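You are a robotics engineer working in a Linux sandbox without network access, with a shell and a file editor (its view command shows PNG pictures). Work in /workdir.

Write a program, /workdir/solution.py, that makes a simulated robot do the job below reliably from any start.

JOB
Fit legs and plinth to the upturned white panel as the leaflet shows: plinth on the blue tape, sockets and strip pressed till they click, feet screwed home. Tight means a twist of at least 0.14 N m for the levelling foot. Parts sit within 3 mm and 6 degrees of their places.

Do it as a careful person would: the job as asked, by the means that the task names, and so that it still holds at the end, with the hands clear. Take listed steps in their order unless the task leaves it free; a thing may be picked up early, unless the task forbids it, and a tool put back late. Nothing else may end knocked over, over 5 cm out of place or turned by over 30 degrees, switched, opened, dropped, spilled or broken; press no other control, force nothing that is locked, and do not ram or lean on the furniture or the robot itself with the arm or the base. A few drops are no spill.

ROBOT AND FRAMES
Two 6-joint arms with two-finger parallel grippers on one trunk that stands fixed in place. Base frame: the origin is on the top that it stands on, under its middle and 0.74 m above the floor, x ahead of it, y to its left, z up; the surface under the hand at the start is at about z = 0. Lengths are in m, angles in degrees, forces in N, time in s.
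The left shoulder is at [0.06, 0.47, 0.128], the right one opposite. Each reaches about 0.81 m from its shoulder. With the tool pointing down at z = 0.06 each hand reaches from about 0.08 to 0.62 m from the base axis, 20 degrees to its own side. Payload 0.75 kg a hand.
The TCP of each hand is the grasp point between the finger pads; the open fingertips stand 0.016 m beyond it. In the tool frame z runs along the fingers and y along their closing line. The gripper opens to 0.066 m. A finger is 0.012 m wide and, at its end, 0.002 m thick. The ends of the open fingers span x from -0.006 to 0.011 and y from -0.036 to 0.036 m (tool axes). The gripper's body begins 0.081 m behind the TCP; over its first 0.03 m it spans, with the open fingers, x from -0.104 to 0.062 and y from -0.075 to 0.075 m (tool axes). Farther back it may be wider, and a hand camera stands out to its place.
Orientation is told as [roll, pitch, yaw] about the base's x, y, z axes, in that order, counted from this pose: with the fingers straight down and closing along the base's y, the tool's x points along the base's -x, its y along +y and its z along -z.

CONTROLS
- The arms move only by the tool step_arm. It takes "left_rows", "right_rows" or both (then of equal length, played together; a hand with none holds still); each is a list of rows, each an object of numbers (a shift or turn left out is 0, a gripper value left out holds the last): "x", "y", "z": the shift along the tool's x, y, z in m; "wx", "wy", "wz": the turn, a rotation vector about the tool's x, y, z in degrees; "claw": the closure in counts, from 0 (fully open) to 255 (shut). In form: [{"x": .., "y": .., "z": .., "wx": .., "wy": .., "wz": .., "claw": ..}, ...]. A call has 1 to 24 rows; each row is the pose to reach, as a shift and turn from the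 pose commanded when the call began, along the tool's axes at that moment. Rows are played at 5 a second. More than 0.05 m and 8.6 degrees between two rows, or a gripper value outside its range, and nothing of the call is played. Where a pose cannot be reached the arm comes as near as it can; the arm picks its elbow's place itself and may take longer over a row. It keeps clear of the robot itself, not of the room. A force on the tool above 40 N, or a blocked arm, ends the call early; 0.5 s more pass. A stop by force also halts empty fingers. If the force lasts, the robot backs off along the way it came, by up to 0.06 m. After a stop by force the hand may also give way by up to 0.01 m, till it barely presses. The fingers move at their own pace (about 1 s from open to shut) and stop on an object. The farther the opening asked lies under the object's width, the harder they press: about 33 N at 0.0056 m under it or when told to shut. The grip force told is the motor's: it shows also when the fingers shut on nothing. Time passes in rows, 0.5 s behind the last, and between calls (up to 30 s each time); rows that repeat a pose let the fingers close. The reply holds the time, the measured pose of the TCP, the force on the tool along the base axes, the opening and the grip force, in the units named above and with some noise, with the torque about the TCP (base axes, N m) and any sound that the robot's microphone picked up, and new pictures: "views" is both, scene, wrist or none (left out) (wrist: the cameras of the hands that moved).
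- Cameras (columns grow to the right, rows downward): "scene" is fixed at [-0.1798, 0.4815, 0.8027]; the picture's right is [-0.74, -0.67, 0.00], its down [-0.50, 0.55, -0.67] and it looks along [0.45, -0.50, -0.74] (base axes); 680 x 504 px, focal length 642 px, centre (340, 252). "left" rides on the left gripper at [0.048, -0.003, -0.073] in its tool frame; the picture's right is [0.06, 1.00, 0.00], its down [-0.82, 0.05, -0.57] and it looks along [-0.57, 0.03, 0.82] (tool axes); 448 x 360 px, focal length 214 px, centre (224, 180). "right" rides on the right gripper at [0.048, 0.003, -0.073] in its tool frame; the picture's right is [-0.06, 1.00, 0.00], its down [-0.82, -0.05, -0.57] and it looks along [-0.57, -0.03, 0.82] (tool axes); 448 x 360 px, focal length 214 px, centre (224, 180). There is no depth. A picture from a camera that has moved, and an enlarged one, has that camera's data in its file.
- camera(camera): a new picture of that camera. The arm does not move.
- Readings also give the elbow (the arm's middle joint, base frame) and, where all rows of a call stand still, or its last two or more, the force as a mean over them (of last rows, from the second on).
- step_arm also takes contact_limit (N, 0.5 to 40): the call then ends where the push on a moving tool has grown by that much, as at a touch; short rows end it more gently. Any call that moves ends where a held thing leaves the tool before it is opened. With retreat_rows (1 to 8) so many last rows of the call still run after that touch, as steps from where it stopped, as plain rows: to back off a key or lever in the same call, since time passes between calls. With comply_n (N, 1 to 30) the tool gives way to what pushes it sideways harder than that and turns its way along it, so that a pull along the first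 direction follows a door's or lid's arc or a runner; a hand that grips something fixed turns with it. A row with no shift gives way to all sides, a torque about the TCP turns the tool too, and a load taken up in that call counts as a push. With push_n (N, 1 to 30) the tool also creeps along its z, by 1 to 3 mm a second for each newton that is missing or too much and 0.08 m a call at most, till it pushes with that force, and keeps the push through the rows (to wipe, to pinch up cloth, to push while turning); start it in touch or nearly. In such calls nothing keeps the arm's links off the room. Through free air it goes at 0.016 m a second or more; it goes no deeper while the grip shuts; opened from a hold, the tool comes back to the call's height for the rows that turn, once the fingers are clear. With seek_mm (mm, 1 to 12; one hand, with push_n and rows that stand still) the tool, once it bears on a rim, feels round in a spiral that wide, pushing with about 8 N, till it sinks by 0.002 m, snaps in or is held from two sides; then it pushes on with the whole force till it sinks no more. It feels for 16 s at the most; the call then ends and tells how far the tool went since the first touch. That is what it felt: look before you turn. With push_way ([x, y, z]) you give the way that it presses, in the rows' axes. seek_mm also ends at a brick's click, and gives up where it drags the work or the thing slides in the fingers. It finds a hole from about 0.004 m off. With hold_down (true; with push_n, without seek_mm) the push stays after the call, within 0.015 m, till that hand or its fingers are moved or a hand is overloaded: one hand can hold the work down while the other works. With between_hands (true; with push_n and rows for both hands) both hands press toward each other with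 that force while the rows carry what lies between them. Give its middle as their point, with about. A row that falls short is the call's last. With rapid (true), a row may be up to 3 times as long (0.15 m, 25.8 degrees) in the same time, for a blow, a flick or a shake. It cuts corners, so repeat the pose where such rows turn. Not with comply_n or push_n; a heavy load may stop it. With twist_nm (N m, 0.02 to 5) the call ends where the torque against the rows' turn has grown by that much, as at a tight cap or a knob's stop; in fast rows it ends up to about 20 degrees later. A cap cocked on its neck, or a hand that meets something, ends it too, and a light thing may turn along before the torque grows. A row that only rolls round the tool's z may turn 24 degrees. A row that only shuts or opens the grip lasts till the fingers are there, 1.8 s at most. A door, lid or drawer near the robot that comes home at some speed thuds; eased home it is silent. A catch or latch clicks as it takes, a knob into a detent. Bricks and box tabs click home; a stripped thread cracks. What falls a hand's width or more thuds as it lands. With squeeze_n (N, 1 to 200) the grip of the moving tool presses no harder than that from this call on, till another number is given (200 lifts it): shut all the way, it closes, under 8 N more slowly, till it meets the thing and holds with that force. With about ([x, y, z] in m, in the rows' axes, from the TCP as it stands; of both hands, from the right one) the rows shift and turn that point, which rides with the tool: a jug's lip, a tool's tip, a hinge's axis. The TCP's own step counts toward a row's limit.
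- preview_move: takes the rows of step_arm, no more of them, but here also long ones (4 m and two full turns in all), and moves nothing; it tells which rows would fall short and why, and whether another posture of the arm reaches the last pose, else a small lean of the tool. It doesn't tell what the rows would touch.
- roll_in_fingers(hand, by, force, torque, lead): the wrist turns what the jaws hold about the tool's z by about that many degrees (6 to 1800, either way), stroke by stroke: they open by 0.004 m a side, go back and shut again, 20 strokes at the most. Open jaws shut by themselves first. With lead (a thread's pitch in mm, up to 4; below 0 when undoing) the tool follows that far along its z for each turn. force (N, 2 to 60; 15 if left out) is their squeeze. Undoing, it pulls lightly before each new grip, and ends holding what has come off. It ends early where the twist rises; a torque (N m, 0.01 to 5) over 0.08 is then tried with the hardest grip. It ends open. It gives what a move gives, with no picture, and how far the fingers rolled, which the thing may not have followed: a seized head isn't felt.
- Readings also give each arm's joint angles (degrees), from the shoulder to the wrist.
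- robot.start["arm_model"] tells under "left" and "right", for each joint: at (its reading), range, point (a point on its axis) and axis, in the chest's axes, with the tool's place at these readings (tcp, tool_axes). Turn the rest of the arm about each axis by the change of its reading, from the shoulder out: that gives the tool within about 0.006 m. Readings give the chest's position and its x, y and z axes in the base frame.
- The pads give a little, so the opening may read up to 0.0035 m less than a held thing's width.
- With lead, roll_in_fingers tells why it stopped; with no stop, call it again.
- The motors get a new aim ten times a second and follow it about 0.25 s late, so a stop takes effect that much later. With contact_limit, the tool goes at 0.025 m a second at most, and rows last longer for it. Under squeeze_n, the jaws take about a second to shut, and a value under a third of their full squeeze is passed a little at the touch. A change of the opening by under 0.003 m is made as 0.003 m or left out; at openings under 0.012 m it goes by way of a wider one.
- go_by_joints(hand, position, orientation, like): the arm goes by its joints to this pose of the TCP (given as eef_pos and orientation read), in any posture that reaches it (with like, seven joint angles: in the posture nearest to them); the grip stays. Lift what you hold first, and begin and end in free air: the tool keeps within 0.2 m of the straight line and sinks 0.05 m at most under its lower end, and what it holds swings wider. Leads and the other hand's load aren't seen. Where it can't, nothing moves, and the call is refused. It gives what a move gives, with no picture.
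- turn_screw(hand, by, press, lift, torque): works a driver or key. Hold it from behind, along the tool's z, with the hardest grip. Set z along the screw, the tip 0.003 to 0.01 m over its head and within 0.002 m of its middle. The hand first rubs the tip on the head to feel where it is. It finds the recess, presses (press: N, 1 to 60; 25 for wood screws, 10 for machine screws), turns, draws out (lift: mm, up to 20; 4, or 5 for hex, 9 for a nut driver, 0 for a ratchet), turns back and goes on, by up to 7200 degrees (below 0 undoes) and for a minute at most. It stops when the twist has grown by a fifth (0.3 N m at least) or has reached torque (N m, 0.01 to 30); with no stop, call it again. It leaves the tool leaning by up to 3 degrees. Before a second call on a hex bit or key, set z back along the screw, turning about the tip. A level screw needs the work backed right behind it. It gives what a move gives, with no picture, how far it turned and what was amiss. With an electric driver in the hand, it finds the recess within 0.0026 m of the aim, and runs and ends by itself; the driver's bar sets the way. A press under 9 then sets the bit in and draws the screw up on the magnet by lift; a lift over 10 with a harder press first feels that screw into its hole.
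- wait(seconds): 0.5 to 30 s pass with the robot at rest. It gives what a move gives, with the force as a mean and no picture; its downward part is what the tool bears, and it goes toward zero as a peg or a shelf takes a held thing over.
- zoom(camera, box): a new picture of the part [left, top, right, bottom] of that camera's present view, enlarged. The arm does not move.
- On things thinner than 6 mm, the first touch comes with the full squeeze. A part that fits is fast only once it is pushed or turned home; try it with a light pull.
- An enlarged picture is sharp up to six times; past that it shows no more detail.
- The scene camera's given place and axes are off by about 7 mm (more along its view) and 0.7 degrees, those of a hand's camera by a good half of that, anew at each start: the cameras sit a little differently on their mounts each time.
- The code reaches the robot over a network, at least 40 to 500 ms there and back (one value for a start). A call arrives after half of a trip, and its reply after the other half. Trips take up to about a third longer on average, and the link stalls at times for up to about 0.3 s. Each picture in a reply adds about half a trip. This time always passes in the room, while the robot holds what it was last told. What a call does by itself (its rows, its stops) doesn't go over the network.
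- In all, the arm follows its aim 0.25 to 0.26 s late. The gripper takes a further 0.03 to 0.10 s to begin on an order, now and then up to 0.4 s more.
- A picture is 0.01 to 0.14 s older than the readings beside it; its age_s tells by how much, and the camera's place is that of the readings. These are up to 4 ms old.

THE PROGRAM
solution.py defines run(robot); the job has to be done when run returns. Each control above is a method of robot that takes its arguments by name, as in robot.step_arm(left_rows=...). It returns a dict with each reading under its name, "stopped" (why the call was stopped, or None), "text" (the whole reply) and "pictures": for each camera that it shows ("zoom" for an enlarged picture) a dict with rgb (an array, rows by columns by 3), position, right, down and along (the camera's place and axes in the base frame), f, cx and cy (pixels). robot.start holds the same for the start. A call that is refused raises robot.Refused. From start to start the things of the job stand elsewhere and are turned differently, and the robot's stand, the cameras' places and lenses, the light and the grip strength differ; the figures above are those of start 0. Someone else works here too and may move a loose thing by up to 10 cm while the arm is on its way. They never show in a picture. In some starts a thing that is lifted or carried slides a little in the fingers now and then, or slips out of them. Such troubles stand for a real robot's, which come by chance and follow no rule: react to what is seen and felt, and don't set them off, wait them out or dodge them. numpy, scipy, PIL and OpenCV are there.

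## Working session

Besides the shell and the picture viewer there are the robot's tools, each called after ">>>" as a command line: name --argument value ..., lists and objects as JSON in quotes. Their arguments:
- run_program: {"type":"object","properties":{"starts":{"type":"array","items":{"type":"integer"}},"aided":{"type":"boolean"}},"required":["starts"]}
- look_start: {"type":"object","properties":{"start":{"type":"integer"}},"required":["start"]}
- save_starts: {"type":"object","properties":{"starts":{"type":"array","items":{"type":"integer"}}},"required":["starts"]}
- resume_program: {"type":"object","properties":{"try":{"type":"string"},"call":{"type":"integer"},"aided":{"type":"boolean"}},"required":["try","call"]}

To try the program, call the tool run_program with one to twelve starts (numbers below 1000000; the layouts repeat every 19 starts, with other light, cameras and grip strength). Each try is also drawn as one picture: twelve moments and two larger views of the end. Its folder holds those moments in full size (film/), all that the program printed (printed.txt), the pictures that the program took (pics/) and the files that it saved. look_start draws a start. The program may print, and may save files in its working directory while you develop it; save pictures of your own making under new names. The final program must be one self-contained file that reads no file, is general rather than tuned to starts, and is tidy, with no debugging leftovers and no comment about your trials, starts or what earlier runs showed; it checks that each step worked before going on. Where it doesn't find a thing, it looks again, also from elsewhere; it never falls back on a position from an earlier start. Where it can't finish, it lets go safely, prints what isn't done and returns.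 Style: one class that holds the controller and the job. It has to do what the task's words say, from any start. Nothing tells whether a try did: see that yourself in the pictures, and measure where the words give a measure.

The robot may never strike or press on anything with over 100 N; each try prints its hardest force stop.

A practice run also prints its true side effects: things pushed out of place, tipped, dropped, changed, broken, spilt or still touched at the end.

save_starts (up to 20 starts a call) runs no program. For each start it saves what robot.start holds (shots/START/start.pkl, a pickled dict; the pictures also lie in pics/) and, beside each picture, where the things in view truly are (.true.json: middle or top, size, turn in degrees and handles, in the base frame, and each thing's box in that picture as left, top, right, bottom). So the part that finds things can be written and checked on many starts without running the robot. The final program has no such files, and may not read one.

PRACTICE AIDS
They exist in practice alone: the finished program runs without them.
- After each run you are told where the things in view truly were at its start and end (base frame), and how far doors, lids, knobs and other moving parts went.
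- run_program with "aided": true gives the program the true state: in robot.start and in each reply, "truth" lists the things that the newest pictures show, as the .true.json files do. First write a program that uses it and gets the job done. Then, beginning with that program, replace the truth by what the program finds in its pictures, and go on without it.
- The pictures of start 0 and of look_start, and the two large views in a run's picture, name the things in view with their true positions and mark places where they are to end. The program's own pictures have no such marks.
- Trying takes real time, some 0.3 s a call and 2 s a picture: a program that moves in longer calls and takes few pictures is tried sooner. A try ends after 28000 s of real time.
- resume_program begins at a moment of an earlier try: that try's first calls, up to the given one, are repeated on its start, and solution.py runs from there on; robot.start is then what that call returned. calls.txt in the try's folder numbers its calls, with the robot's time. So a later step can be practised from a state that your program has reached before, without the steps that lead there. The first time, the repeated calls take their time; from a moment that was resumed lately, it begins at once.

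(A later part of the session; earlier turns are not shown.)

```bash
cd /workdir; cat src/f_3plan.py src/f_4pick.py src/f_6job.py src/x_dev.py
```

```text
    # ------------------------------------------------------------ planning

    def near_slot(self, part, slots, height):
        """The slot in which a loose part stands, or over which it stands by less than height."""
        for slot in slots:
            offset = inv(self.panel @ slot.place) @ part.T
            if np.linalg.norm(offset[:2, 3]) < 0.3 * part.kind.radius and -5 * MM < offset[2, 3] < height \
                    and offset[2, 2] > 0.9:
                return slot
        return None

    def stopovers(self, kind, maps):
        """Resting poses on free, flat spots where a part can be set down to be taken anew."""
        on_panel = apply(self.panel, box(range(-100, 101, 20), range(-100, 101, 20), (0,)) * MM)
        spots = np.vstack([on_panel, np.c_[self.bare_spots, 0 * self.bare_spots[:, 0]]])
        spots = spots[np.abs(headroom(maps[3], spots) + MARGINS[3] * MM) < MM]
        chosen = []
        for spot in spots[np.argsort(np.linalg.norm((spots - self.panel[:3, 3]) * [1, 1, 0], axis=1))]:
            if len(chosen) < 16 and all(np.linalg.norm(spot - other) > 0.035 for other in chosen):
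                chosen.append(spot)
        yaw, poses = np.arctan2(self.panel[1, 0], self.panel[0, 0]), []
        for rest in kind.rests:
            turns = np.arange(0, 360 / turns_alike(kind, rest), 30) * DEG + yaw
            for spot, turn in product(chosen, turns):
                T = pose(spot, rot(2, turn)) @ rest
                points = apply(T, kind.skin)
                level = abs(points[:, 2].min() - spot[2]) < MM
                points[:, 2] = spot[2] + MARGINS[1] * MM
                if level and np.abs(headroom(maps[1], points)).max() < MM:
                    poses.append(T)
        return np.array(poses).reshape(-1, 4, 4)

    def moves_for(self, part, slots, detour):
        """The first moves that take a part to one of the slots, by way of stopovers if detour."""
        kind, maps, arms = part.kind, self.maps(part), list(self.arms.values())
        lift = max(LIFT, slots[0].rise) if self.near_slot(part, slots, 0.1) else LIFT
        targets = np.vstack([self.panel @ slot.place @ kind.symmetries for slot in slots])
        owners = [slot for slot in slots for _ in kind.symmetries]
        costs = np.array([grasp_costs(arm, kind, targets, slots[0].rise, maps) for arm in arms])
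        if detour:
            stops = self.stopovers(kind, maps)
            there = np.array([grasp_costs(arm, kind, stops, LIFT, maps) for arm in arms])
            onward = costs.min(1)
            for _ in range(3):
                remaining = (there + onward[:, None]).min((0, 2))[:, None] + DETOUR_COST
                onward = np.minimum(onward, (there + remaining).min(1))
            costs = np.hstack([costs, there + remaining])
            targets, owners = np.vstack([targets, stops]), owners + [None] * len(stops)
        costs += 4 * np.linalg.norm(targets[:, :2, 3] - part.T[:2, 3], axis=1)[:, None]
        costs = costs + np.array([grasp_costs(arm, kind, part.T[None], lift, maps) for arm in arms])
        costs += np.random.default_rng(self.surveys).random((2, 1, len(kind.grasps))) * min(self.setbacks, 3)
        return [Record(cost=costs[a, t, g], arm=arms[a], part=part, grasp=kind.grasps[g], width=kind.widths[g],
                       lift=lift, target=targets[t], slot=owners[t], turn=kind.symmetries[t % len(kind.symmetries)])
                for a, t, g in zip(*np.unravel_index(np.argsort(costs, axis=None)[:3], costs.shape))
                if np.isfinite(costs[a, t, g])]

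    def next_move(self, slots):
        """The cheapest move toward filling one of the slots."""
        parts = [part for part in self.parts if part.kind is slots[0].kind and not part.slot]
        moves = [move for part in parts for move in self.moves_for(part, slots, False)]
        if not any(move.cost < DETOUR_COST for move in moves):
            moves = [move for part in parts for move in self.moves_for(part, slots, True)]
        return min(moves, key=lambda move: move.cost, default=None)

    # ------------------------------------------------------------ handling

    def neighbours(self, part):
        """The other parts that could hide some of this one."""
        return [(other.kind, other.T) for other in self.parts if other is not part
                and np.linalg.norm(other.T[:3, 3] - part.T[:3, 3]) < 0.08 + part.kind.radius + other.kind.radius]

    def open_to(self, arm, opening, **options):
        self.play(arm, [arm.aim] * 2, opening, **options)

    def reach_for(self, move):
        """Looks at a part from above it, and brings the open fingers round it."""
        arm, part = move.arm, move.part
        self.make_way_for(arm)
        self.travel(arm, backed(part.T @ move.grasp, 40 * MM), opening=move.width + 2 * PLAY)
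        found = examine([self.look(arm)], part.kind, part.T, self.neighbours(part), (4, 2.5, 1.5, 1), 12)
        self.note("pick look", merit=found.merit, moved=diff(part.T, found.T)) #DEV
        if found.merit < 0.35 or found.T[:3, 2] @ part.T[:3, 2] < 0:
            raise RuntimeError("the %s is not where it was" % part.kind.name)
        part.T = found.T
        hold = part.T @ move.grasp
        try:
            self.glide(arm, backed(hold, 15 * MM), move.width + PLAY)
            self.align(arm, backed(hold, 15 * MM), PINCH, 2.5)
            self.glide(arm, hold, pace=6 * MM)
            self.align(arm, hold, PINCH, 1)
        except self.troubles:
            self.release(arm, move.width)
            raise

    def pick(self, move):
        """Takes a part and lifts it."""
        arm, part = move.arm, move.part
        self.reach_for(move)
        self.open_to(arm, 0, squeeze_n=200)
        self.note("gripped", width=arm.width, miss=diff(part.T @ move.grasp, self.tool(arm))) #DEV
        if not -5 * MM < arm.width - move.width < 3 * MM:
            self.release(arm, move.width)
            self.forget(part)
            raise RuntimeError("the fingers missed the %s" % part.kind.name)
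        arm.load, arm.grip, arm.origin = part, arm.width, part.T
        arm.grasp = arm.taken = inv(part.T) @ self.tool(arm)
        self.glide(arm, lifted(self.tool(arm), move.lift), pace=8 * MM)

    def release(self, arm, width):
        """Opens the fingers a little and draws them back."""
        arm.load = None
        self.open_to(arm, width + PLAY)
        self.glide(arm, backed(self.tool(arm), 40 * MM))

    def held(self, arm):
        """Where the part in a hand is."""
        return self.tool(arm) @ inv(arm.grasp)

    def set_down(self, arm, target):
        """Lays the held part on a free spot or back in its holder; if it meets a rim, tries beside it."""
        part = arm.load
        self.travel(arm, lifted(target, LIFT) @ arm.grasp)
        self.check_grasp(arm, self.look(arm))
        for shift in TRIALS:
            hold = pose(np.r_[shift, 0] * MM) @ target @ arm.grasp
            self.glide(arm, lifted(hold, 19 * MM), pace=8 * MM)
            self.align(arm, lifted(hold, 19 * MM), PINCH, 0.8, part.kind.lever)
            self.glide(arm, lifted(hold, 4 * MM), pace=4 * MM)
            self.rep("set down", arm, target) #DEV
            if self.height(arm, target) < 7.5 * MM:
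                break
        self.sink(arm, self.held(arm)[2, 3] - target[2, 3] + 2 * MM)
        part.T = pose((self.held(arm) - target)[:3, 3] * [1, 1, 0]) @ target
        self.release(arm, arm.grip)

    def check_grasp(self, arm, view):
        """Measures how the part sits in the fingers, which is as it was taken unless it has tipped or slid."""
        def measure(shift, turn, reaches):
            covariance = moved_spread(arm.taken @ pose(PINCH), spread(shift, turn))
            return best_fit([view], arm.load.kind, view.tool @ inv(arm.taken), covariance, reaches)

        firm = measure((1, 0.5, 0.7), (0.4, 0.25, 0.7), (2, 1.2, 0.8))
        tipped = measure(0.5, (0.4, 5, 0.7), (4, 2, 1.2, 0.8))
        slid = measure((3, 0.5, 3), (0.7, 5, 1), (4, 3, 2, 1.2, 0.8))
        moved = slid if slid.support > tipped.support + 0.06 else tipped
        self.note("grasp", firm=firm.support, n=firm.seen, d=diff(arm.taken, inv(firm.T) @ view.tool), tipped=tipped.support, t=diff(arm.taken, inv(tipped.T) @ view.tool)[4] / DEG, slid=slid.support, e=diff(arm.taken, inv(slid.T) @ view.tool)) #DEV
        if moved.support > firm.support + 0.12:
            arm.grasp = arm.taken = inv(moved.T) @ view.tool
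        else:
            arm.grasp = inv(firm.T) @ view.tool
        arm.load.T = view.tool @ inv(arm.grasp)
        view.items = [(arm.load.kind, arm.load.T)] #DEV

    # ------------------------------------------------------------ the job

    def vacant(self, slots):
        return [slot for slot in slots if not self.filling(slot)]

    def advance(self, slots):
        """Makes one move toward filling the slots; the plinth is sighted before what goes on it can hide it."""
        for part in self.parts:
            if slots[0].kind is FOOT and part.kind is FOOT and not part.slot:
                slot = self.near_slot(part, slots, THREAD + 4 * MM)
                if slot:
                    self.screw(part, slot)
                    return
        move = self.next_move(slots)
        if move is None:
            raise RuntimeError("no %s can be reached" % slots[0].kind.name)
        self.note("MOVE " + move.part.kind.name, cost=float(move.cost), arm=move.arm.name, at=move.part.T[:3, 3] * 1000, to=move.target[:3, 3] * 1000, stop=move.slot is None) #DEV
        if move.slot and move.slot.host is PLINTHS[0]:
            self.approach(move, move.grasp)
        self.pick(move)
        if move.slot:
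            self.install(move)
        else:
            self.set_down(move.arm, move.target)

    def free_hands(self):
        """Puts back whatever a hand still holds."""
        for arm in self.arms.values():
            self.jump(arm, arm.q)
            if arm.load:
                self.set_down(arm, arm.origin)

    def fill_one(self, slots):
        """Fills one of the slots, taking stock anew after each setback; returns whether it did."""
        self.setbacks = 0
        for _ in range(PATIENCE):
            try:
                if self.unsure:
                    self.free_hands()
                    self.take_stock(slots)
                    if len(self.parts) < sum(kind.count for kind in KINDS):
                        self.take_stock(slots)
                    self.unsure = False
                    self.checkpoint() #DEV
                self.advance(slots)
                self.checkpoint() #DEV
            except self.troubles as setback:
                print("Setback:", setback)
                self.note("SETBACK", why=traceback.format_exc()[-600:]) #DEV
                self.unsure, self.setbacks = True, self.setbacks + 1
                self.checkpoint() #DEV
            if len(self.vacant(slots)) < len(slots):
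                return True
            if self.setbacks > 5: break #DEV
        return False

    def plinth_offset(self):
        """How far the plinth stands from its place, within its play on the collars, seen from all sides."""
        views, slot = self.survey(), PLINTHS[0]
        self.track_panel(views)
        plinth, place = self.filling(slot), self.panel @ slot.place
        found = best_fit(views, PLINTH, place, 4 * slot.slack, (3, 2, 1.2, 0.8), self.neighbours(plinth), 4)
        self.review(views) #DEV
        if found.support < 0.45:
            raise RuntimeError("the plinth cannot be made out")
        for slot in PLINTHS + GRILLES + STRIPS:
            self.filling(slot).T = found.T @ inv(place) @ self.panel @ slot.place
        return (found.T - place)[:3, 3] * [1, 1, 0]

    def shift_plinth(self, shift):
        """Slides the plinth over the panel, holding it by the strip."""
        move = min(self.moves_for(self.filling(STRIPS[0]), STRIPS, False), key=lambda move: move.cost)
        self.reach_for(move)
        arm, hold = move.arm, move.part.T @ move.grasp
        try:
            self.open_to(arm, 0, squeeze_n=200)
            hold = hold @ pose(diff(hold, self.tool(arm))[:3] * [1, 0, 1])
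            foot_line = (inv(hold) @ self.filling(PLINTHS[0]).T)[:3, 3]
            self.align(arm, pose(shift) @ hold, foot_line, 0.4)
            self.note("shifted", miss=diff(pose(shift) @ hold @ pose(foot_line), self.tool(arm) @ pose(foot_line)), F=arm.force) #DEV
        finally:
            self.release(arm, move.width)

    def centre_plinth(self):
        """Brings the plinth, with grille and strip, to the middle of its play."""
        for _ in range(4):
            try:
                offset = self.plinth_offset()
                print("The plinth stands %.1f mm from its place." % (np.linalg.norm(offset) / MM))
                if np.linalg.norm(offset) < 1.3 * MM:
                    return
                self.shift_plinth(-offset)
            except self.troubles as setback:
                print("Setback:", setback)
                self.note("SETBACK", why=traceback.format_exc()[-600:]) #DEV

    def finish(self):
        """Lets go, takes the hands clear, and tells what is not done."""
        for _ in range(3):
            try:
                self.free_hands()
                for arm in self.arms.values():
                    self.park(arm)
                break
            except self.troubles as setback:
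                print("Setback:", setback)
        missing = ["%d x %s" % (len(self.vacant(step)), step[0].kind.name) for step in STEPS if self.vacant(step)]
        print("Not fitted: " + ", ".join(missing) if missing else "All parts are fitted.")

    def work(self):
        """Takes the leaflet's steps in their order, as far as they can be done."""
        for step in STEPS:
            while self.vacant(step) and self.fill_one(self.vacant(step)):
                pass
            if self.vacant(step):
                break
        else:
            self.centre_plinth()
        self.finish()


import pickle, base64, zlib, traceback, time, io
np.set_printoptions(precision=1, suppress=True, linewidth=200)
U = np.array([1e3, 1e3, 1e3, 1 / DEG, 1 / DEG, 1 / DEG])
SHARED = {k.name: k for k in KINDS}
SHARED.update({"slot%d_%d" % (i, j): s for i, st in enumerate(STEPS) for j, s in enumerate(st)}, panel=PANEL)


def dumps(x):
    f = io.BytesIO(); p = pickle.Pickler(f); ids = {id(v): k for k, v in SHARED.items()}
    p.persistent_id = lambda o: ids.get(id(o)); p.dump(x); return f.getvalue()


def loads(b):
    u = pickle.Unpickler(io.BytesIO(b)); u.persistent_load = SHARED.get; return u.load()


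class Counter:
    def __init__(s, robot, n):
        s._r, s.n, s.start, s.Refused = robot, n, robot.start, robot.Refused

    def __getattr__(s, name):
        def f(**k):
            s.n += 1
            return getattr(s._r, name)(**k)
        return f


class Dev(Assembler):
    def __init__(s, robot, state=None):
        if state:
            s.__dict__.update(loads(zlib.decompress(base64.b64decode(state))))
            s.robot = Counter(robot, s.n); s.troubles = (RuntimeError, ValueError, robot.Refused)
            for k, v in dict(clicked=False, unsure=False, surveys=1, setbacks=0).items(): s.__dict__.setdefault(k, v)
            if "left_eef_pos" in robot.start: s.read(robot.start)
        else:
            Assembler.__init__(s, Counter(robot, 0))
        s.log, s.views, s.reply, s.truth = [], [], robot.start, {}

    def note(s, what, **k):
        out = []
        for a, v in k.items():
            if isinstance(v, np.ndarray): v = v * U if v.shape == (6,) else v
            elif isinstance(v, float): v = round(v * 1000, 1) if a in ("width", "h", "gap") else round(v, 2)
            out.append("%s=%s" % (a, v))
        with open("notes.txt", "a") as f: print("[%d %.0fs] %s" % (s.robot.n, s.reply.get("time", 0) or 0, what), *out, file=f)

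    def call(s, control, **k):
        stop = Assembler.call(s, control, **k); r = s.reply
        extra = [l for l in r["text"].split("\n") if not l.startswith(("left_", "right_", "time", "chest", "left joints", "right joints"))]
        extra = [l for l in extra if not l.startswith("stops so far")]
        if control == "camera":
            s.truth.update({t["name"]: t for t in r.get("truth") or [] if "centre" in t})
            return stop
        if stop or extra: s.note(control, stop=stop, text=extra)
        s.log.append((s.robot.n, control, k, {a: v for a, v in r.items() if a not in ("pictures", "text", "truth")}, {h: (a.q, a.aim) for h, a in s.arms.items()}))
        return stop

    def make_view(s, arm, picture):
        v = Assembler.make_view(s, arm, picture); v.n = s.robot.n
        v.state = (getattr(s, "panel", None), [(p.kind, p.T, p.slot) for p in s.parts], arm.load and arm.load.kind, arm.grasp)
        s.views.append(v); return v

    def align(s, arm, goal, point, tol, *a, **k):
        n = s.robot.n
        miss = Assembler.align(s, arm, goal, point, tol, *a, **k)
        if tol < 1: s.note("align", miss=float(miss * 1000), nudges=s.robot.n - n)
        return miss

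    def rep(s, w, arm, target):
        s.note(w, at=diff(target, s.held(arm)), F=arm.force, width=arm.width)
        if getattr(s, "spy", False) and arm.load.kind is GRILLE:
            t = {x["name"]: x for x in s.robot.camera(camera="scene").get("truth") or []}
            g, p = t.get("vent grille"), t.get("notched green plinth")
            if g and p:
                s.note("   true", rel=((np.array(g["centre"]) - p["centre"]) @ s.panel[:3, :3] + [0, 3.75e-3, -20.5e-3]) * 1000,
                       mine=((s.held(arm) - s.panel @ GRILLES[0].place)[:3, 3] + 22.5e-3 * (s.held(arm)[:3, 2] - UP)) @ s.panel[:3, :3] * 1000,
                       plinth=(np.array(p["centre"]) - (s.panel @ PLINTHS[0].place)[:3, 3]) @ s.panel[:3, :3] * 1000 - [0, 3.75, 44], tilt=g["tilt"], yaw=g["yaw"] - p["yaw"])

    def checkpoint(s):
        s.n = s.robot.n
        d = {k: v for k, v in s.__dict__.items() if k not in ("troubles", "robot", "log", "views", "reply", "truth", "found")}
        open("state_%04d.pkl" % s.n, "wb").write(dumps(d)); s.note("checkpoint")
        s.save()

    def review(s, views):
        for part in s.parts:
            place = s.panel @ part.slot.place
            if part.kind in (PLINTH, GRILLE, STRIP, COLLAR):
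                f = best_fit(views, part.kind, place, 4 * part.slot.slack, (3, 2, 1.2, 0.8), s.neighbours(part), 4)
                s.note("review " + part.kind.name, support=f.support, n=f.seen, off=diff(place, f.T))
        P = s.truth.get("slim unit floor panel")
        for name, t in s.truth.items():
            if P and ("plinth" in name and "collar" not in name or "grille" in name):
                s.note("true " + name, rel=(np.array(t["centre"]) - P["centre"]) @ s.panel[:3, :3] * 1000)

    def save(s):
        for v in s.views: v.smooth = v.light = v.tones = v.clear = None
        open("log.pkl", "wb").write(dumps((s.log, s.views)))


def run(robot):
    s = Dev(robot, globals().get("STATE"))
    try:
        experiment(s)
    except Exception:
        print(traceback.format_exc())
    s.save()
```

```bash
cd /workdir; ls runs | tail -40; cat tmp/n.sh; grep -n "true\|hover\|sunk\|host \|grasp" runs/029*/notes.txt | cut -c1-220 | head -70
```

```text
023_start11
023_start15
023_start17
023_start18
023_start2
023_start4
023_start6
024_start0
024_start1
024_start10
024_start17
024_start3
024_start5
024_start6
024_start7
024_start8
024_start9
025_start12
025_start13
025_start14
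025_start16
025_start18
025_start19
025_start21
025_start26
025_start29
025_start34
026_start13
027_start20
027_start22
027_start23
027_start24
027_start25
027_start27
027_start28
027_start30
027_start32
027_start36
028_start36
029_start36
# n.sh RUN FROM TO
grep -v -E "tighten|turned|checkpoint|^ |^Runtime|^$" /workdir/runs/$1/notes.txt | awk -v a=$2 -v b=$3 '{n=substr($1,2)+0; if(n>=a && n<=b) print}' | cut -c1-${4:-200}
4:[612 0s] host support=0.88 n=140 off=[-0.  -0.5 -0.1 -0.2  0.   0.3]
7:[620 0s] grasp firm=0.88 n=79 d=[ 0.3  0.4 -0.   0.   0.1  0.1] tipped=0.89 t=0.71 slid=0.88 e=[ 3.2  0.4 -1.9 -0.  -0.5  0.1]
10:[620 0s] host support=0.78 n=11 off=[-0.  -0.5 -0.1 -0.2  0.   0.3]
12:[630 1226s] hover at=[-0.1 -0.4 50.2  0.2  0.4 -0.2] F=[ 2.1 -3.4  0.6] width=14.9
13:[631 1226s]    true rel=[-1.8 -0.3 50.5] mine=[-0.1 -0.  50. ] plinth=[ 0.1 -5.3  0. ] tilt=1 yaw=0.0
14:[632 1229s] sunk at=[ 0.2 -0.2 -1.2  0.4 -0.  -0.3] F=[ 3.1 -8.1  4.2] width=14.9
15:[633 1229s]    true rel=[-1.8 -0.3 45.5] mine=[-0.2 -0.2 44.6] plinth=[ 0.1 -5.3  0. ] tilt=1 yaw=0.0
16:[635 0s] grasp firm=0.82 n=79 d=[ 0.2  0.3 -0.3  0.1 -0.1  0.2] tipped=0.82 t=-0.61 slid=0.87 e=[ 3.6  0.5 -2.   0.2 -1.8 -0. ]
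19:[635 0s] host support=0.0 n=0 off=[-0.  -0.5 -0.1 -0.2  0.   0.3]
21:[640 1240s] hover at=[-0.1 -0.1 48.6  0.1  0.6 -0.1] F=[ 3.4 -8.7  2.5] width=14.9
22:[641 1240s]    true rel=[-2.8 -0.4 49.5] mine=[-0.2 -0.3 48.5] plinth=[ 0.3 -5.5  0. ] tilt=0 yaw=0.0
23:[642 1243s] sunk at=[ 1.1 -0.  -2.5  0.3  0.1 -0.2] F=[-1.4  2.7 -2.1] width=14.9
24:[643 1243s]    true rel=[-3.8 -0.4 44.5] mine=[-1.2 -0.4 43.4] plinth=[ 0.3 -5.5  0. ] tilt=2 yaw=0.0
25:[644 1246s] sunk at=[ 1.   0.2 -4.2  0.3 -0.  -0.3] F=[-3.8  8.8 -2.8] width=14.9
26:[645 1246s]    true rel=[-3.8 -0.4 42.5] mine=[-1.  -0.6 41.6] plinth=[ 0.3 -5.5  0. ] tilt=5 yaw=0.0
27:[647 0s] grasp firm=0.54 n=81 d=[-0.2 -0.1 -0.2  0.  -0.  -0.2] tipped=0.81 t=-4.69 slid=0.8 e=[ 1.2  0.4 -0.5  0.1 -4.3  0.1]
30:[647 0s] host support=0.0 n=0 off=[-0.  -0.5 -0.1 -0.2  0.   0.3]
32:[656 1264s] hover at=[ 1.1  1.6 54.3 -0.7  0.7  0.3] F=[  4.1 -10.5   2.6] width=14.9
33:[657 1264s]    true rel=[-3.7 -2.4 55.5] mine=[-1.4 -2.4 54.2] plinth=[ 0.4 -5.6  0. ] tilt=1 yaw=1.0
34:[658 1267s] sunk at=[ 2.4  0.3 -2.1 -0.4 -0.3  0.5] F=[-0.2  0.  -1.3] width=14.9
35:[659 1267s]    true rel=[-4.8 -1.5 44.5] mine=[-2.4 -1.8 43.8] plinth=[ 0.4 -5.6  0. ] tilt=2 yaw=1.0
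36:[660 1270s] sunk at=[ 1.5  0.2 -4.3 -0.3 -0.3  0.5] F=[-1.9  2.8  1. ] width=14.9
37:[661 1270s]    true rel=[-3.8 -1.4 42.5] mine=[-1.4 -1.7 41.6] plinth=[ 0.4 -5.6  0. ] tilt=4 yaw=1.0
38:[663 0s] grasp firm=0.54 n=79 d=[ 0.  -0.1  0.1  0.1 -0.   0.4] tipped=0.82 t=-4.76 slid=0.79 e=[ 4.3  0.1 -1.8 -0.1 -5.  -0. ]
41:[663 0s] host support=0.0 n=0 off=[-0.  -0.5 -0.1 -0.2  0.   0.3]
43:[669 1283s] hover at=[-0.2 -1.1 51.1 -0.3  0.8 -0.1] F=[ 4.1 -6.8  2.2] width=14.9
44:[670 1283s]    true rel=[-1.9  0.7 52.5] mine=[-0.2  0.5 51. ] plinth=[ 0.5 -5.7  0. ] tilt=2 yaw=0.0
45:[671 1286s] sunk at=[ 0.7  0.5 -6.4  0.1 -0.2 -0.1] F=[ 2.3 -6.6  1.2] width=14.9
46:[672 1286s]    true rel=[-0.9  0.7 40.5] mine=[-0.7 -0.2 39.5] plinth=[-1.5 -5.8  0. ] tilt=0 yaw=0.0
47:[673 1288s] sunk at=[  2.    1.4 -10.2   0.3  -0.5  -0.1] F=[-2.4  3.6 -3.7] width=14.9
48:[674 1288s]    true rel=[-0.8 -0.3 37.5] mine=[-1.8 -1.  35.7] plinth=[-2.5 -5.8  0. ] tilt=0 yaw=0.0
50:[676 1292s]    true rel=[0.1 0.8 0.5] mine=[-1.1 -0.2 -0.8] plinth=[-2.5 -5.8  0. ] tilt=1 yaw=0.0
```

```bash
cd /workdir; cat src/c_vis.py
```

```text
# ---------------------------------------------------------------- pictures

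def develop(view, rgb):
    """Keeps a picture smoothed, once as it looks and once in linear light for its edges."""
    view.smooth, view.light = (cv2.GaussianBlur(image, (0, 0), 0.7)
                               for image in (np.uint8(rgb), np.float32(rgb / 255) ** 2.2))
    view.tones = None


def project(view, points):
    """Pixel positions and camera coordinates of points."""
    local = (points - view.T[:3, 3]) @ view.T[:3, :3]
    return local[..., :2] / np.maximum(local[..., 2:], 1e-3) * view.f + view.centre, local


def sample(image, pixels, outside=0):
    """Values of an image at the nearest pixels."""
    u, v = np.moveaxis(np.rint(pixels).astype(int), -1, 0)
    inside = (u >= 0) & (v >= 0) & (u < image.shape[1]) & (v < image.shape[0])
    return np.where(inside, image[v * inside, u * inside], outside)


def find_edges(view, shape, T, reach, others):
    """For each visible edge sample, the best picture edge within reach across it."""
    eye, R, E = view.T[:3, 3], T[:3, :3], shape.edges
    sideways = unit(np.cross(E[:, 3:6], E[:, :3] - apply(inv(T), eye[None])))
    facing = (sideways * E[:, 6:9]).sum(1, keepdims=True)
    outline = np.abs(facing[:, 0]) > np.where(E[:, 10], 0.97, 0.707)
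    own = E[:, :3] + E[:, 11:] * (np.where(outline[:, None], np.sign(facing) * sideways, E[:, 6:9])
                                  - np.sqrt(2) * E[:, 6:9])
    points = apply(T, own)
    pixels, local = project(view, points)
    tangents = project(view, points + MM * E[:, 3:6] @ R.T)[0] - pixels
    i = np.flatnonzero((local[:, 2] > 0.02) & (sample(view.clear, pixels) > 0)
                       & (outline | (E[:, 10] == 0) & (E[:, 11] < MM))
                       & (np.linalg.norm(tangents, axis=1) > 0.3 * MM * view.f / local[:, 2]))
    i = i[~hidden(shape, T, eye, apply(T, E[i, :3] + (E[i, 9:10] + 0.1 * MM) * E[i, 6:9]))]
    for other, where in others:
        i = i[~hidden(other, where, eye, points[i], 0.6 * MM)]
    if len(i) == 0:
        return None
    along = unit(tangents[i])
    across = along[:, ::-1] * [-1, 1]
    span = int(np.clip(np.ceil(reach * view.f / np.median(local[i, 2])), 2, 40))
    offsets = np.arange(-span - 1, span + 1.1, 0.5)
    profile = 0
    for slide in (-1.5, 0, 1.5):
        at = ((pixels[i] + slide * along)[:, None] + offsets[:, None] * across[:, None])
        profile = profile + cv2.remap(view.light, at.astype(np.float32), None, cv2.INTER_LINEAR,
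                                      borderMode=cv2.BORDER_REPLICATE) / 3
    slope, offsets = np.linalg.norm(profile[:, 2:] - profile[:, :-2], axis=2), offsets[1:-1]
    contrast = slope / (2.2 * profile[:, 1:-1].mean(2) + 0.025)
    peaks = (slope[:, 1:-1] >= slope[:, :-2]) & (slope[:, 1:-1] > slope[:, 2:])
    merit = peaks * np.sqrt(contrast[:, 1:-1]) * np.exp(-(offsets[1:-1] / span) ** 2)
    rows, k = np.arange(len(i)), merit.argmax(1) + 1
    before, peak, after = (slope[rows, k + d] for d in (-1, 0, 1))
    offset = offsets[k] + 0.25 * (before - after) / np.minimum(before - 2 * peak + after, -1e-9)
    weight = (merit.max(1) > 0) * np.clip((contrast[rows, k] - 0.02) / 0.08, 0, 1)
    return Record(view=view, points=own[i], across=across, weight=weight,
                  found=pixels[i] + np.clip(offset, -99, 99)[:, None] * across)


def fit(views, shape, prior, sigma, reaches, others=(), start=None):
    """Pose of a shape from its edges, looked for within shrinking reaches (mm).

    The result tells the pose, what the pictures alone say of it (info), how many samples
    were in view, and the share of them that lie on an edge (support).
    """
    T = prior if start is None else start
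    stiffness = np.diag(1 / sigma ** 2) if np.ndim(sigma) == 1 else np.linalg.inv(sigma)
    for reach in reaches:
        matches = [m for m in (find_edges(v, shape, T, reach * MM, others) for v in views) if m]
        for _ in range(3):
            info, pull, hits, seen = np.zeros((6, 6)), np.zeros(6), 0.0, 0
            for m in matches:
                pixels, local = project(m.view, apply(T, m.points))
                miss = ((m.found - pixels) * m.across).sum(1)
                zoom = m.view.f / local[:, 2]
                lever = np.c_[m.across, -(m.across * local[:, :2]).sum(1) / local[:, 2]]
                lever = lever * zoom[:, None] @ (m.view.T[:3, :3].T @ T[:3, :3])
                J = np.c_[lever, np.cross(m.points, lever)]
                scale = np.maximum(0.6, 0.3 * reach * MM * zoom)
                weight = 0.3 * m.weight / (scale * (1 + (miss / scale) ** 2)) ** 2
                info += J.T @ (J * weight[:, None])
                pull += J.T @ (weight * miss)
                hits += m.weight @ np.exp(-(miss / np.maximum(1.0, 0.8 * MM * zoom)) ** 2)
                seen += len(miss)
            T = bump(T, np.linalg.solve(info + stiffness, pull - stiffness @ diff(prior, T)))
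    return Record(T=T, info=info, seen=seen, support=hits / max(seen, 1))


def best_fit(views, shape, prior, covariance, reaches, others=(), tries=8):
    """The best of several fits that begin at scattered poses, since one may cling to a wrong edge."""
    steps = np.random.default_rng(0).multivariate_normal(np.zeros(6), covariance, tries // 2)
    starts = [prior] + [bump(prior, sign * step) for step in steps for sign in (1, -1)]
    fits = [fit(views, shape, prior, covariance, reaches, others, start) for start in starts]
    return max(fits, key=lambda found: found.support * found.seen ** 0.2)


def colours(rgb):
    """Warmth, greenness and brightness of pixels."""
    r, g, b = np.moveaxis(np.log(rgb + 12.0), -1, 0)
    return np.stack([r - b, g - (r + b) / 2, rgb.mean(-1)], -1)


def colour_scale(views):
    """A camera's colours of the blue table and of the wood, which stand in for a grey card."""
    pixels = colours(np.vstack([view.smooth[view.clear > 0][::7] for view in views]))
    pixels = pixels[(pixels[:, 2] > 50) & (np.abs(pixels[:, 1]) < 0.2)]
    cold, warm = np.percentile(pixels[:, 0], (12, 90))
    return (np.median(pixels[pixels[:, 0] < 0.75 * cold + 0.25 * warm], axis=0),
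            np.median(pixels[pixels[:, 0] > 0.25 * cold + 0.75 * warm], axis=0))


def tone_map(view, tone):
    """+1 where the picture has that tone, -1 where it has not, 0 where it cannot tell."""
    if not view.tones:
        table, wood = view.arm.colours
        warm, green, level = np.moveaxis(colours(view.smooth) - (table + wood) * [0.5, 0.5, 0], -1, 0)
        glaring, washed_out = view.smooth[..., ::2].max(2) > 240, view.smooth.min(2) > 230
        gain = ~washed_out * 2 / (wood[0] - table[0])
        warm, green, level = warm * gain, green * gain + 0.1, level / wood[2]
        leafy = (green > np.where(glaring, 0.3, 0.14)) & (level > 0.25) & (warm > -0.4) & (warm < 2 * green)
        plain = (np.abs(warm) < 0.55) & ~leafy
        view.tones = dict(
            black=plain & (level < 0.58) | (level < 0.25), grey=plain & (level > 0.6), green=leafy,
            white=plain & (level > 0.85), red=(warm > 1.1) & (green < -0.5),
            wood=(warm > 0.55) & (warm < 1.9) & (green > -0.15) & ~leafy, table=warm < -0.55)
    return (2 * view.tones[tone].astype(np.int8) - 1) * view.clear.astype(np.int8)


def finger_mask(view):
    """1 where the picture shows the room, 0 on the fingers and at its border."""
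    height, width = view.smooth.shape[:2]
    clear = np.pad(np.ones((height - 6, width - 6), np.uint8), 3)
    in_tool = Record(T=view.arm.mount, f=view.f, centre=view.centre)
    for block in finger_blocks(view.width):
        outline = cv2.convexHull(np.rint(project(in_tool, block)[0]).astype(np.int32))
        cv2.fillConvexPoly(clear, outline, 0)
        cv2.polylines(clear, [outline], True, 0, int(view.f / 40) + 2)
    clear[int(view.centre[1] + 0.5 * view.f):] = 0
    return clear


def whiteness(view, poses):
    """For each pose of the panel, how well the picture is white within its rim and not beyond."""
    white = tone_map(view, "white")
    return np.concatenate([sample(white, project(view, apply(some, RIM))[0]) @ RIM_WHITE
                           for some in np.array_split(poses, 16)])


def planar_steps(reach, step, turns):
    """Shifts on a square grid, each with each turn about the vertical (degrees)."""
    shifts = np.arange(-reach, reach + step / 2, step)
    x, y, turn = np.array(list(product(shifts, shifts, turns))).T
    return pose(np.c_[x, y, 0 * x], rot(2, turn * DEG))


# ---------------------------------------------------------------- searching

CELL, LAYER, GOOD_FIT = 3 * MM, 4 * MM, 0.68
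TONES = ("edge", "black", "grey", "red", "green", "wood", "white", "table")


def edge_map(view):
    slopes = [cv2.Sobel(view.smooth, cv2.CV_32F, dx, 1 - dx) / 8 for dx in (0, 1)]
    contrast = np.sqrt((slopes[0] ** 2 + slopes[1] ** 2).sum(2)) / (view.smooth.mean(2) + 40)
    size = 2 * int(0.5 * CELL * view.f / view.T[2, 3]) + 1
    strength = cv2.dilate(np.clip((contrast - 0.03) / 0.07, 0, 1), np.ones((size, size)))
    return (2 * strength - 1) * view.clear


def gather(views):
    """How far the pictures agree on each tone, from -100 to 100, for every cell of the room over the table."""
    xs, ys = np.arange(0.04, 0.62, CELL), np.arange(-0.58, 0.56, CELL)
    cells = np.stack(np.meshgrid(xs, ys, indexing="ij"), -1)
    votes = np.zeros((32, len(xs), len(ys), len(TONES) + 1), np.float32)
    for view in views:
        maps = np.dstack([edge_map(view)] + [tone_map(view, tone) for tone in TONES[1:]]
                         + [view.clear]).astype(np.float32)
        local = project(view, np.dstack([cells, np.full(cells.shape[:2], 0.05)]))[1]
        weight = np.exp(-(local ** 2).sum(2) / 0.3 ** 2) * (local[..., 2] > 0.04)
        weight = weight[..., None].astype(np.float32)
        lens = np.array([[view.f, 0, view.centre[0]], [0, view.f, view.centre[1]], [0, 0, 1]])
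        for k, layer in enumerate(votes):
            plane = np.array([[0, CELL, xs[0]], [CELL, 0, ys[0]], [0, 0, k * LAYER], [0, 0, 1]])
            layer += weight * cv2.warpPerspective(maps, lens @ inv(view.T)[:3] @ plane, (len(ys), len(xs)),
                                                  flags=cv2.WARP_INVERSE_MAP | cv2.INTER_NEAREST)
    votes[..., :-1] /= votes[..., -1:] + 0.15
    return Record(cells=cells, seen=votes[0, ..., -1].copy(),
                  votes={tone: np.int8(100 * votes[..., i]) for i, tone in enumerate(TONES)})


def patches(grid, mask, least):
    """Convex outlines of the patches of a mask that cover at least that area, largest first."""
    mask = cv2.morphologyEx(mask.astype(np.uint8), cv2.MORPH_OPEN, np.ones((3, 3)))
    count, labels = cv2.connectedComponents(mask)
    found = sorted((grid.cells[labels == k] for k in range(1, count)), key=len, reverse=True)
    return [cells[ConvexHull(cells).vertices] for cells in found if len(cells) * CELL ** 2 > least]


def find_furniture(grid, panel):
    """The trays, and the leaflet that leans back behind the panel, as blocks of the room."""
    blocks = []
    for outline in patches(grid, grid.votes["wood"][5] > -20 * (grid.seen > 0.3), 0.02):
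        corners = cv2.boxPoints(cv2.minAreaRect(np.float32(outline / MM)))
        blocks.append(np.array([(x, y, z) for x, y in corners for z in (0, TRAY_TOP / MM)]))
    beside = np.isinf(top_height(PANEL, panel, grid.cells, 15 * MM))
    for outline in patches(grid, (grid.votes["white"][1] > 10) & beside, 0.02)[:1]:
        sides = np.roll(outline, -1, axis=0) - outline
        along = unit(sides[sides[:, 1].argmin()])
        axes = np.array([(-along[1], along[0], 0), (-along[0], -along[1], 0), UP])
        depth, width = (outline @ axes[:2, :2].T / MM).T
        blocks.append(np.array([(depth.min() + back, y, z) for y in (width.min(), width.max())
                                for back, z in ((0, 0), (135, 290), (200, 290), (200, 0))]) @ axes)
    return [make_part(solid([block], step=999), np.eye(4)) for block in blocks]


def top_points(shape, R, count=40):
    """About so many points of the shape's upper side, when it is turned by R."""
    corners = shape.corners @ R.T
    spots = np.random.default_rng(0).uniform(corners.min(0), corners.max(0), (4 * count, 3))
    spots[:, 2] = top_height(shape, pose(R=R), spots[:, :2], -0.8 * MM)
    return spots[np.isfinite(spots[:, 2])][:count]


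def tone_points(kind, T):
    """Points of a part by the tone that they have: its own on its upper side, black on its dark spots."""
    points = top_points(kind, T[:3, :3]) + T[:3, 3]
    if kind.dark is None or T[2, 2] < 0.7:
        return [(kind.tone, points)]
    dark = apply(T, kind.dark * MM)
    return [(kind.tone, points[np.linalg.norm(points[:, None] - dark, axis=2).min(1) > 9 * MM]), ("black", dark)]


def turns_alike(kind, rest):
    """How many turns about the vertical leave a resting part looking the same."""
    return sum(np.allclose(rest[2, :3] @ S[:3, :3], rest[2, :3], atol=0.02) for S in kind.symmetries)


def propose(grid, kind, free, floor):
    """Likely resting poses of a kind of part over the free cells, the best first.

    floor is the height of what a part would lie on at each cell.
    """
    pad, (nx, ny) = int(kind.radius / CELL) + 2, grid.cells.shape[:2]
    maps = {tone: np.pad(grid.votes[tone], ((0, 0), (pad, pad), (pad, pad)))
            for tone in (kind.tone, "black", "edge")}
    proposals = []
    for rest, height in product(kind.rests, (0, 0.02)):
        borne = cv2.dilate(np.uint8(np.abs(floor - height) < 0.01), np.ones((9, 9)))
        edges = kind.edges[kind.edges[:, 10] == 0]
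        probes = apply(rest, edges[:, :3] + (edges[:, 9:10] + 0.5 * MM) * edges[:, 6:9])
        edges = apply(rest, edges[~hidden(kind, rest, 0.25 * UP, probes), :3])
        toned = tone_points(kind, rest)
        cues = [(tone, points[:25], 0.5 / len(toned)) for tone, points in toned]
        cues.append(("edge", edges[::len(edges) // 45 + 1], 1.0))
        yaws = np.arange(0, 2 * np.pi / turns_alike(kind, rest), min(12 * DEG, 5 * MM / kind.radius))
        poses = pose(height * UP, rot(2, yaws))
        scores = np.zeros((len(poses), nx, ny), np.int16)
        for score, T in zip(scores, poses):
            for tone, points, share in cues:
                total, votes = np.zeros_like(score), maps[tone]
                for i, j, k in np.rint(apply(T, points) / [CELL, CELL, LAYER]).astype(int):
                    total += votes[min(max(k, 0), len(votes) - 1), pad + i:pad + i + nx, pad + j:pad + j + ny]
                score += np.int16(10 * share * total / len(points))
        showing = floor + 8 * MM < height + apply(rest, kind.corners)[:, 2].max()
        best = (scores.max(0) / 1000 - 0.25 * (borne == 0)) * (free & showing)
        for i, j in np.argwhere((best == cv2.dilate(best, np.ones((9, 9)))) & (best > 0)):
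            proposals.append((best[i, j], pose(np.r_[grid.cells[i, j], 0])
                              @ poses[scores[:, i, j].argmax()] @ rest))
    return [T for _, T in sorted(proposals, key=lambda proposal: -proposal[0])]


def coverage(views, kind, T):
    """How well the part has its tones in the pictures, from -1 to 1."""
    shares = []
    for tone, points in tone_points(kind, T)[:1 if kind is LEG else 2]:
        votes = np.concatenate([sample(tone_map(view, tone), project(view, points)[0])
                                * ~hidden(kind, T, view.T[:3, 3], points, -1.5 * MM) for view in views])
        shares.append(votes.sum() / (np.abs(votes).sum() + 0.1 * len(points)))
    return min(shares)


def hole_votes(views, T):
    """How many pictures show a hole darker than its rim in the top of a leg at T, less those that show none."""
    points = apply(T, np.vstack([lathe([(3, 75)], sides=4), box((-8.5, 8.5), (-8.5, 8.5), (75,))]) * MM)
    votes = 0
    for view in views:
        pixels = project(view, points)[0]
        if unit(view.T[:3, 3] - points[0]) @ T[:3, 2] > 0.4 and sample(view.clear, pixels).all():
            levels = sample(view.smooth[..., 1], pixels)
            votes += 1 if levels[:4].min() < 0.65 * np.median(levels[4:]) else -1
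    return votes


def resting_spread(kind, T, shift, tilt):
    """Covariance of the pose of a lying part, uncertain by shift (mm) along the top and by tilt (degrees)."""
    axes = np.kron(np.eye(2), T[:3, :3])
    sigma = spread((shift, shift, 2.5), (tilt, tilt, min(10, 1.5 * shift * MM / kind.radius / DEG)))
    return axes.T @ np.diag(sigma ** 2) @ axes


def centre_of(kind, T):
    return apply(T, kind.middle[None])[..., 0, :]


def examine(views, kind, T, others=(), reaches=(4, 3, 2, 1.2), tries=0, tilt=0.4):
    """Fits a guessed resting pose to the nearest pictures that show it, and rates it."""
    centre = centre_of(kind, T)
    views = [view for view in views if len(views) == 1
             or sample(view.clear, project(view, apply(T, kind.corners))[0]).mean() > 0.4]
    views = sorted(views, key=lambda view: np.linalg.norm(view.T[:3, 3] - centre))[:5]
    if not views:
        return make_part(kind, T)
    found = best_fit(views, kind, T, resting_spread(kind, T, reaches[0], tilt), reaches, others, tries)
    if kind is LEG:
        found.T = max((found.T, found.T @ pose(75 * MM * UP, FLIP)), key=lambda end: hole_votes(views, end))
    merit = found.support * min(1, found.seen / 40) + 0.3 * min(0, coverage(views, kind, found.T) - 0.5)
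    return make_part(kind, found.T, merit + 0.08 * (found.T[2, 2] > 0.95))


def best_part(parts):
    return max(parts, key=lambda part: part.merit, default=None)


def polish(views, part, others):
    """Tries a found part turned end for end and slid along its length.

    One that fits badly is also tried on its other sides, if it is long, and lying aslant.
    """
    kind, long = part.kind, part.kind.radius > 0.05
    if long and part.merit < GOOD_FIT:
        spot = upright(pose(centre_of(kind, part.T) * [1, 1, 0], part.T[:3, :3]))
        part = best_part([part] + [examine(views, kind, spot @ pose((0, aside * MM, height)) @ rest, others)
                                   for aside, height, rest in product(range(-8, 9, 4), (0, TRAY_TOP), kind.rests)])
    centre = pose(apply(part.T, kind.middle[None] * UP)[0])
    turns = (0, np.pi) if turns_alike(kind, part.T) == 1 else (0,)
    slides = np.linspace(-0.2, 0.2, 11) * kind.radius if long else (0,)
    best = best_part(examine(views, kind, centre @ pose(R=rot(2, turn)) @ inv(centre) @ part.T @ pose((slide, 0, 0)),
                             others) for turn, slide in product(turns, slides))
    best = examine(views, kind, best.T, others, tries=8)
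    if best.merit < GOOD_FIT:
        aslant = examine(views, kind, best.T, others, (6, 4, 3, 2, 1.2), 16, tilt=10)
        return aslant if aslant.merit > best.merit + 0.08 else best
    return best


def overlap(first, second):
    """Whether two parts would fill the same room."""
    for a, b in ((first, second), (second, first)):
        points = apply(inv(b.T) @ a.T, a.kind.edges[::3, :3] * 0.8 + a.kind.middle * 0.2)
        low, high = b.kind.corners.min(0), b.kind.corners.max(0)
        if ((points > low) & (points < high)).all(1).mean() > 0.08:
            return True
    return False
```

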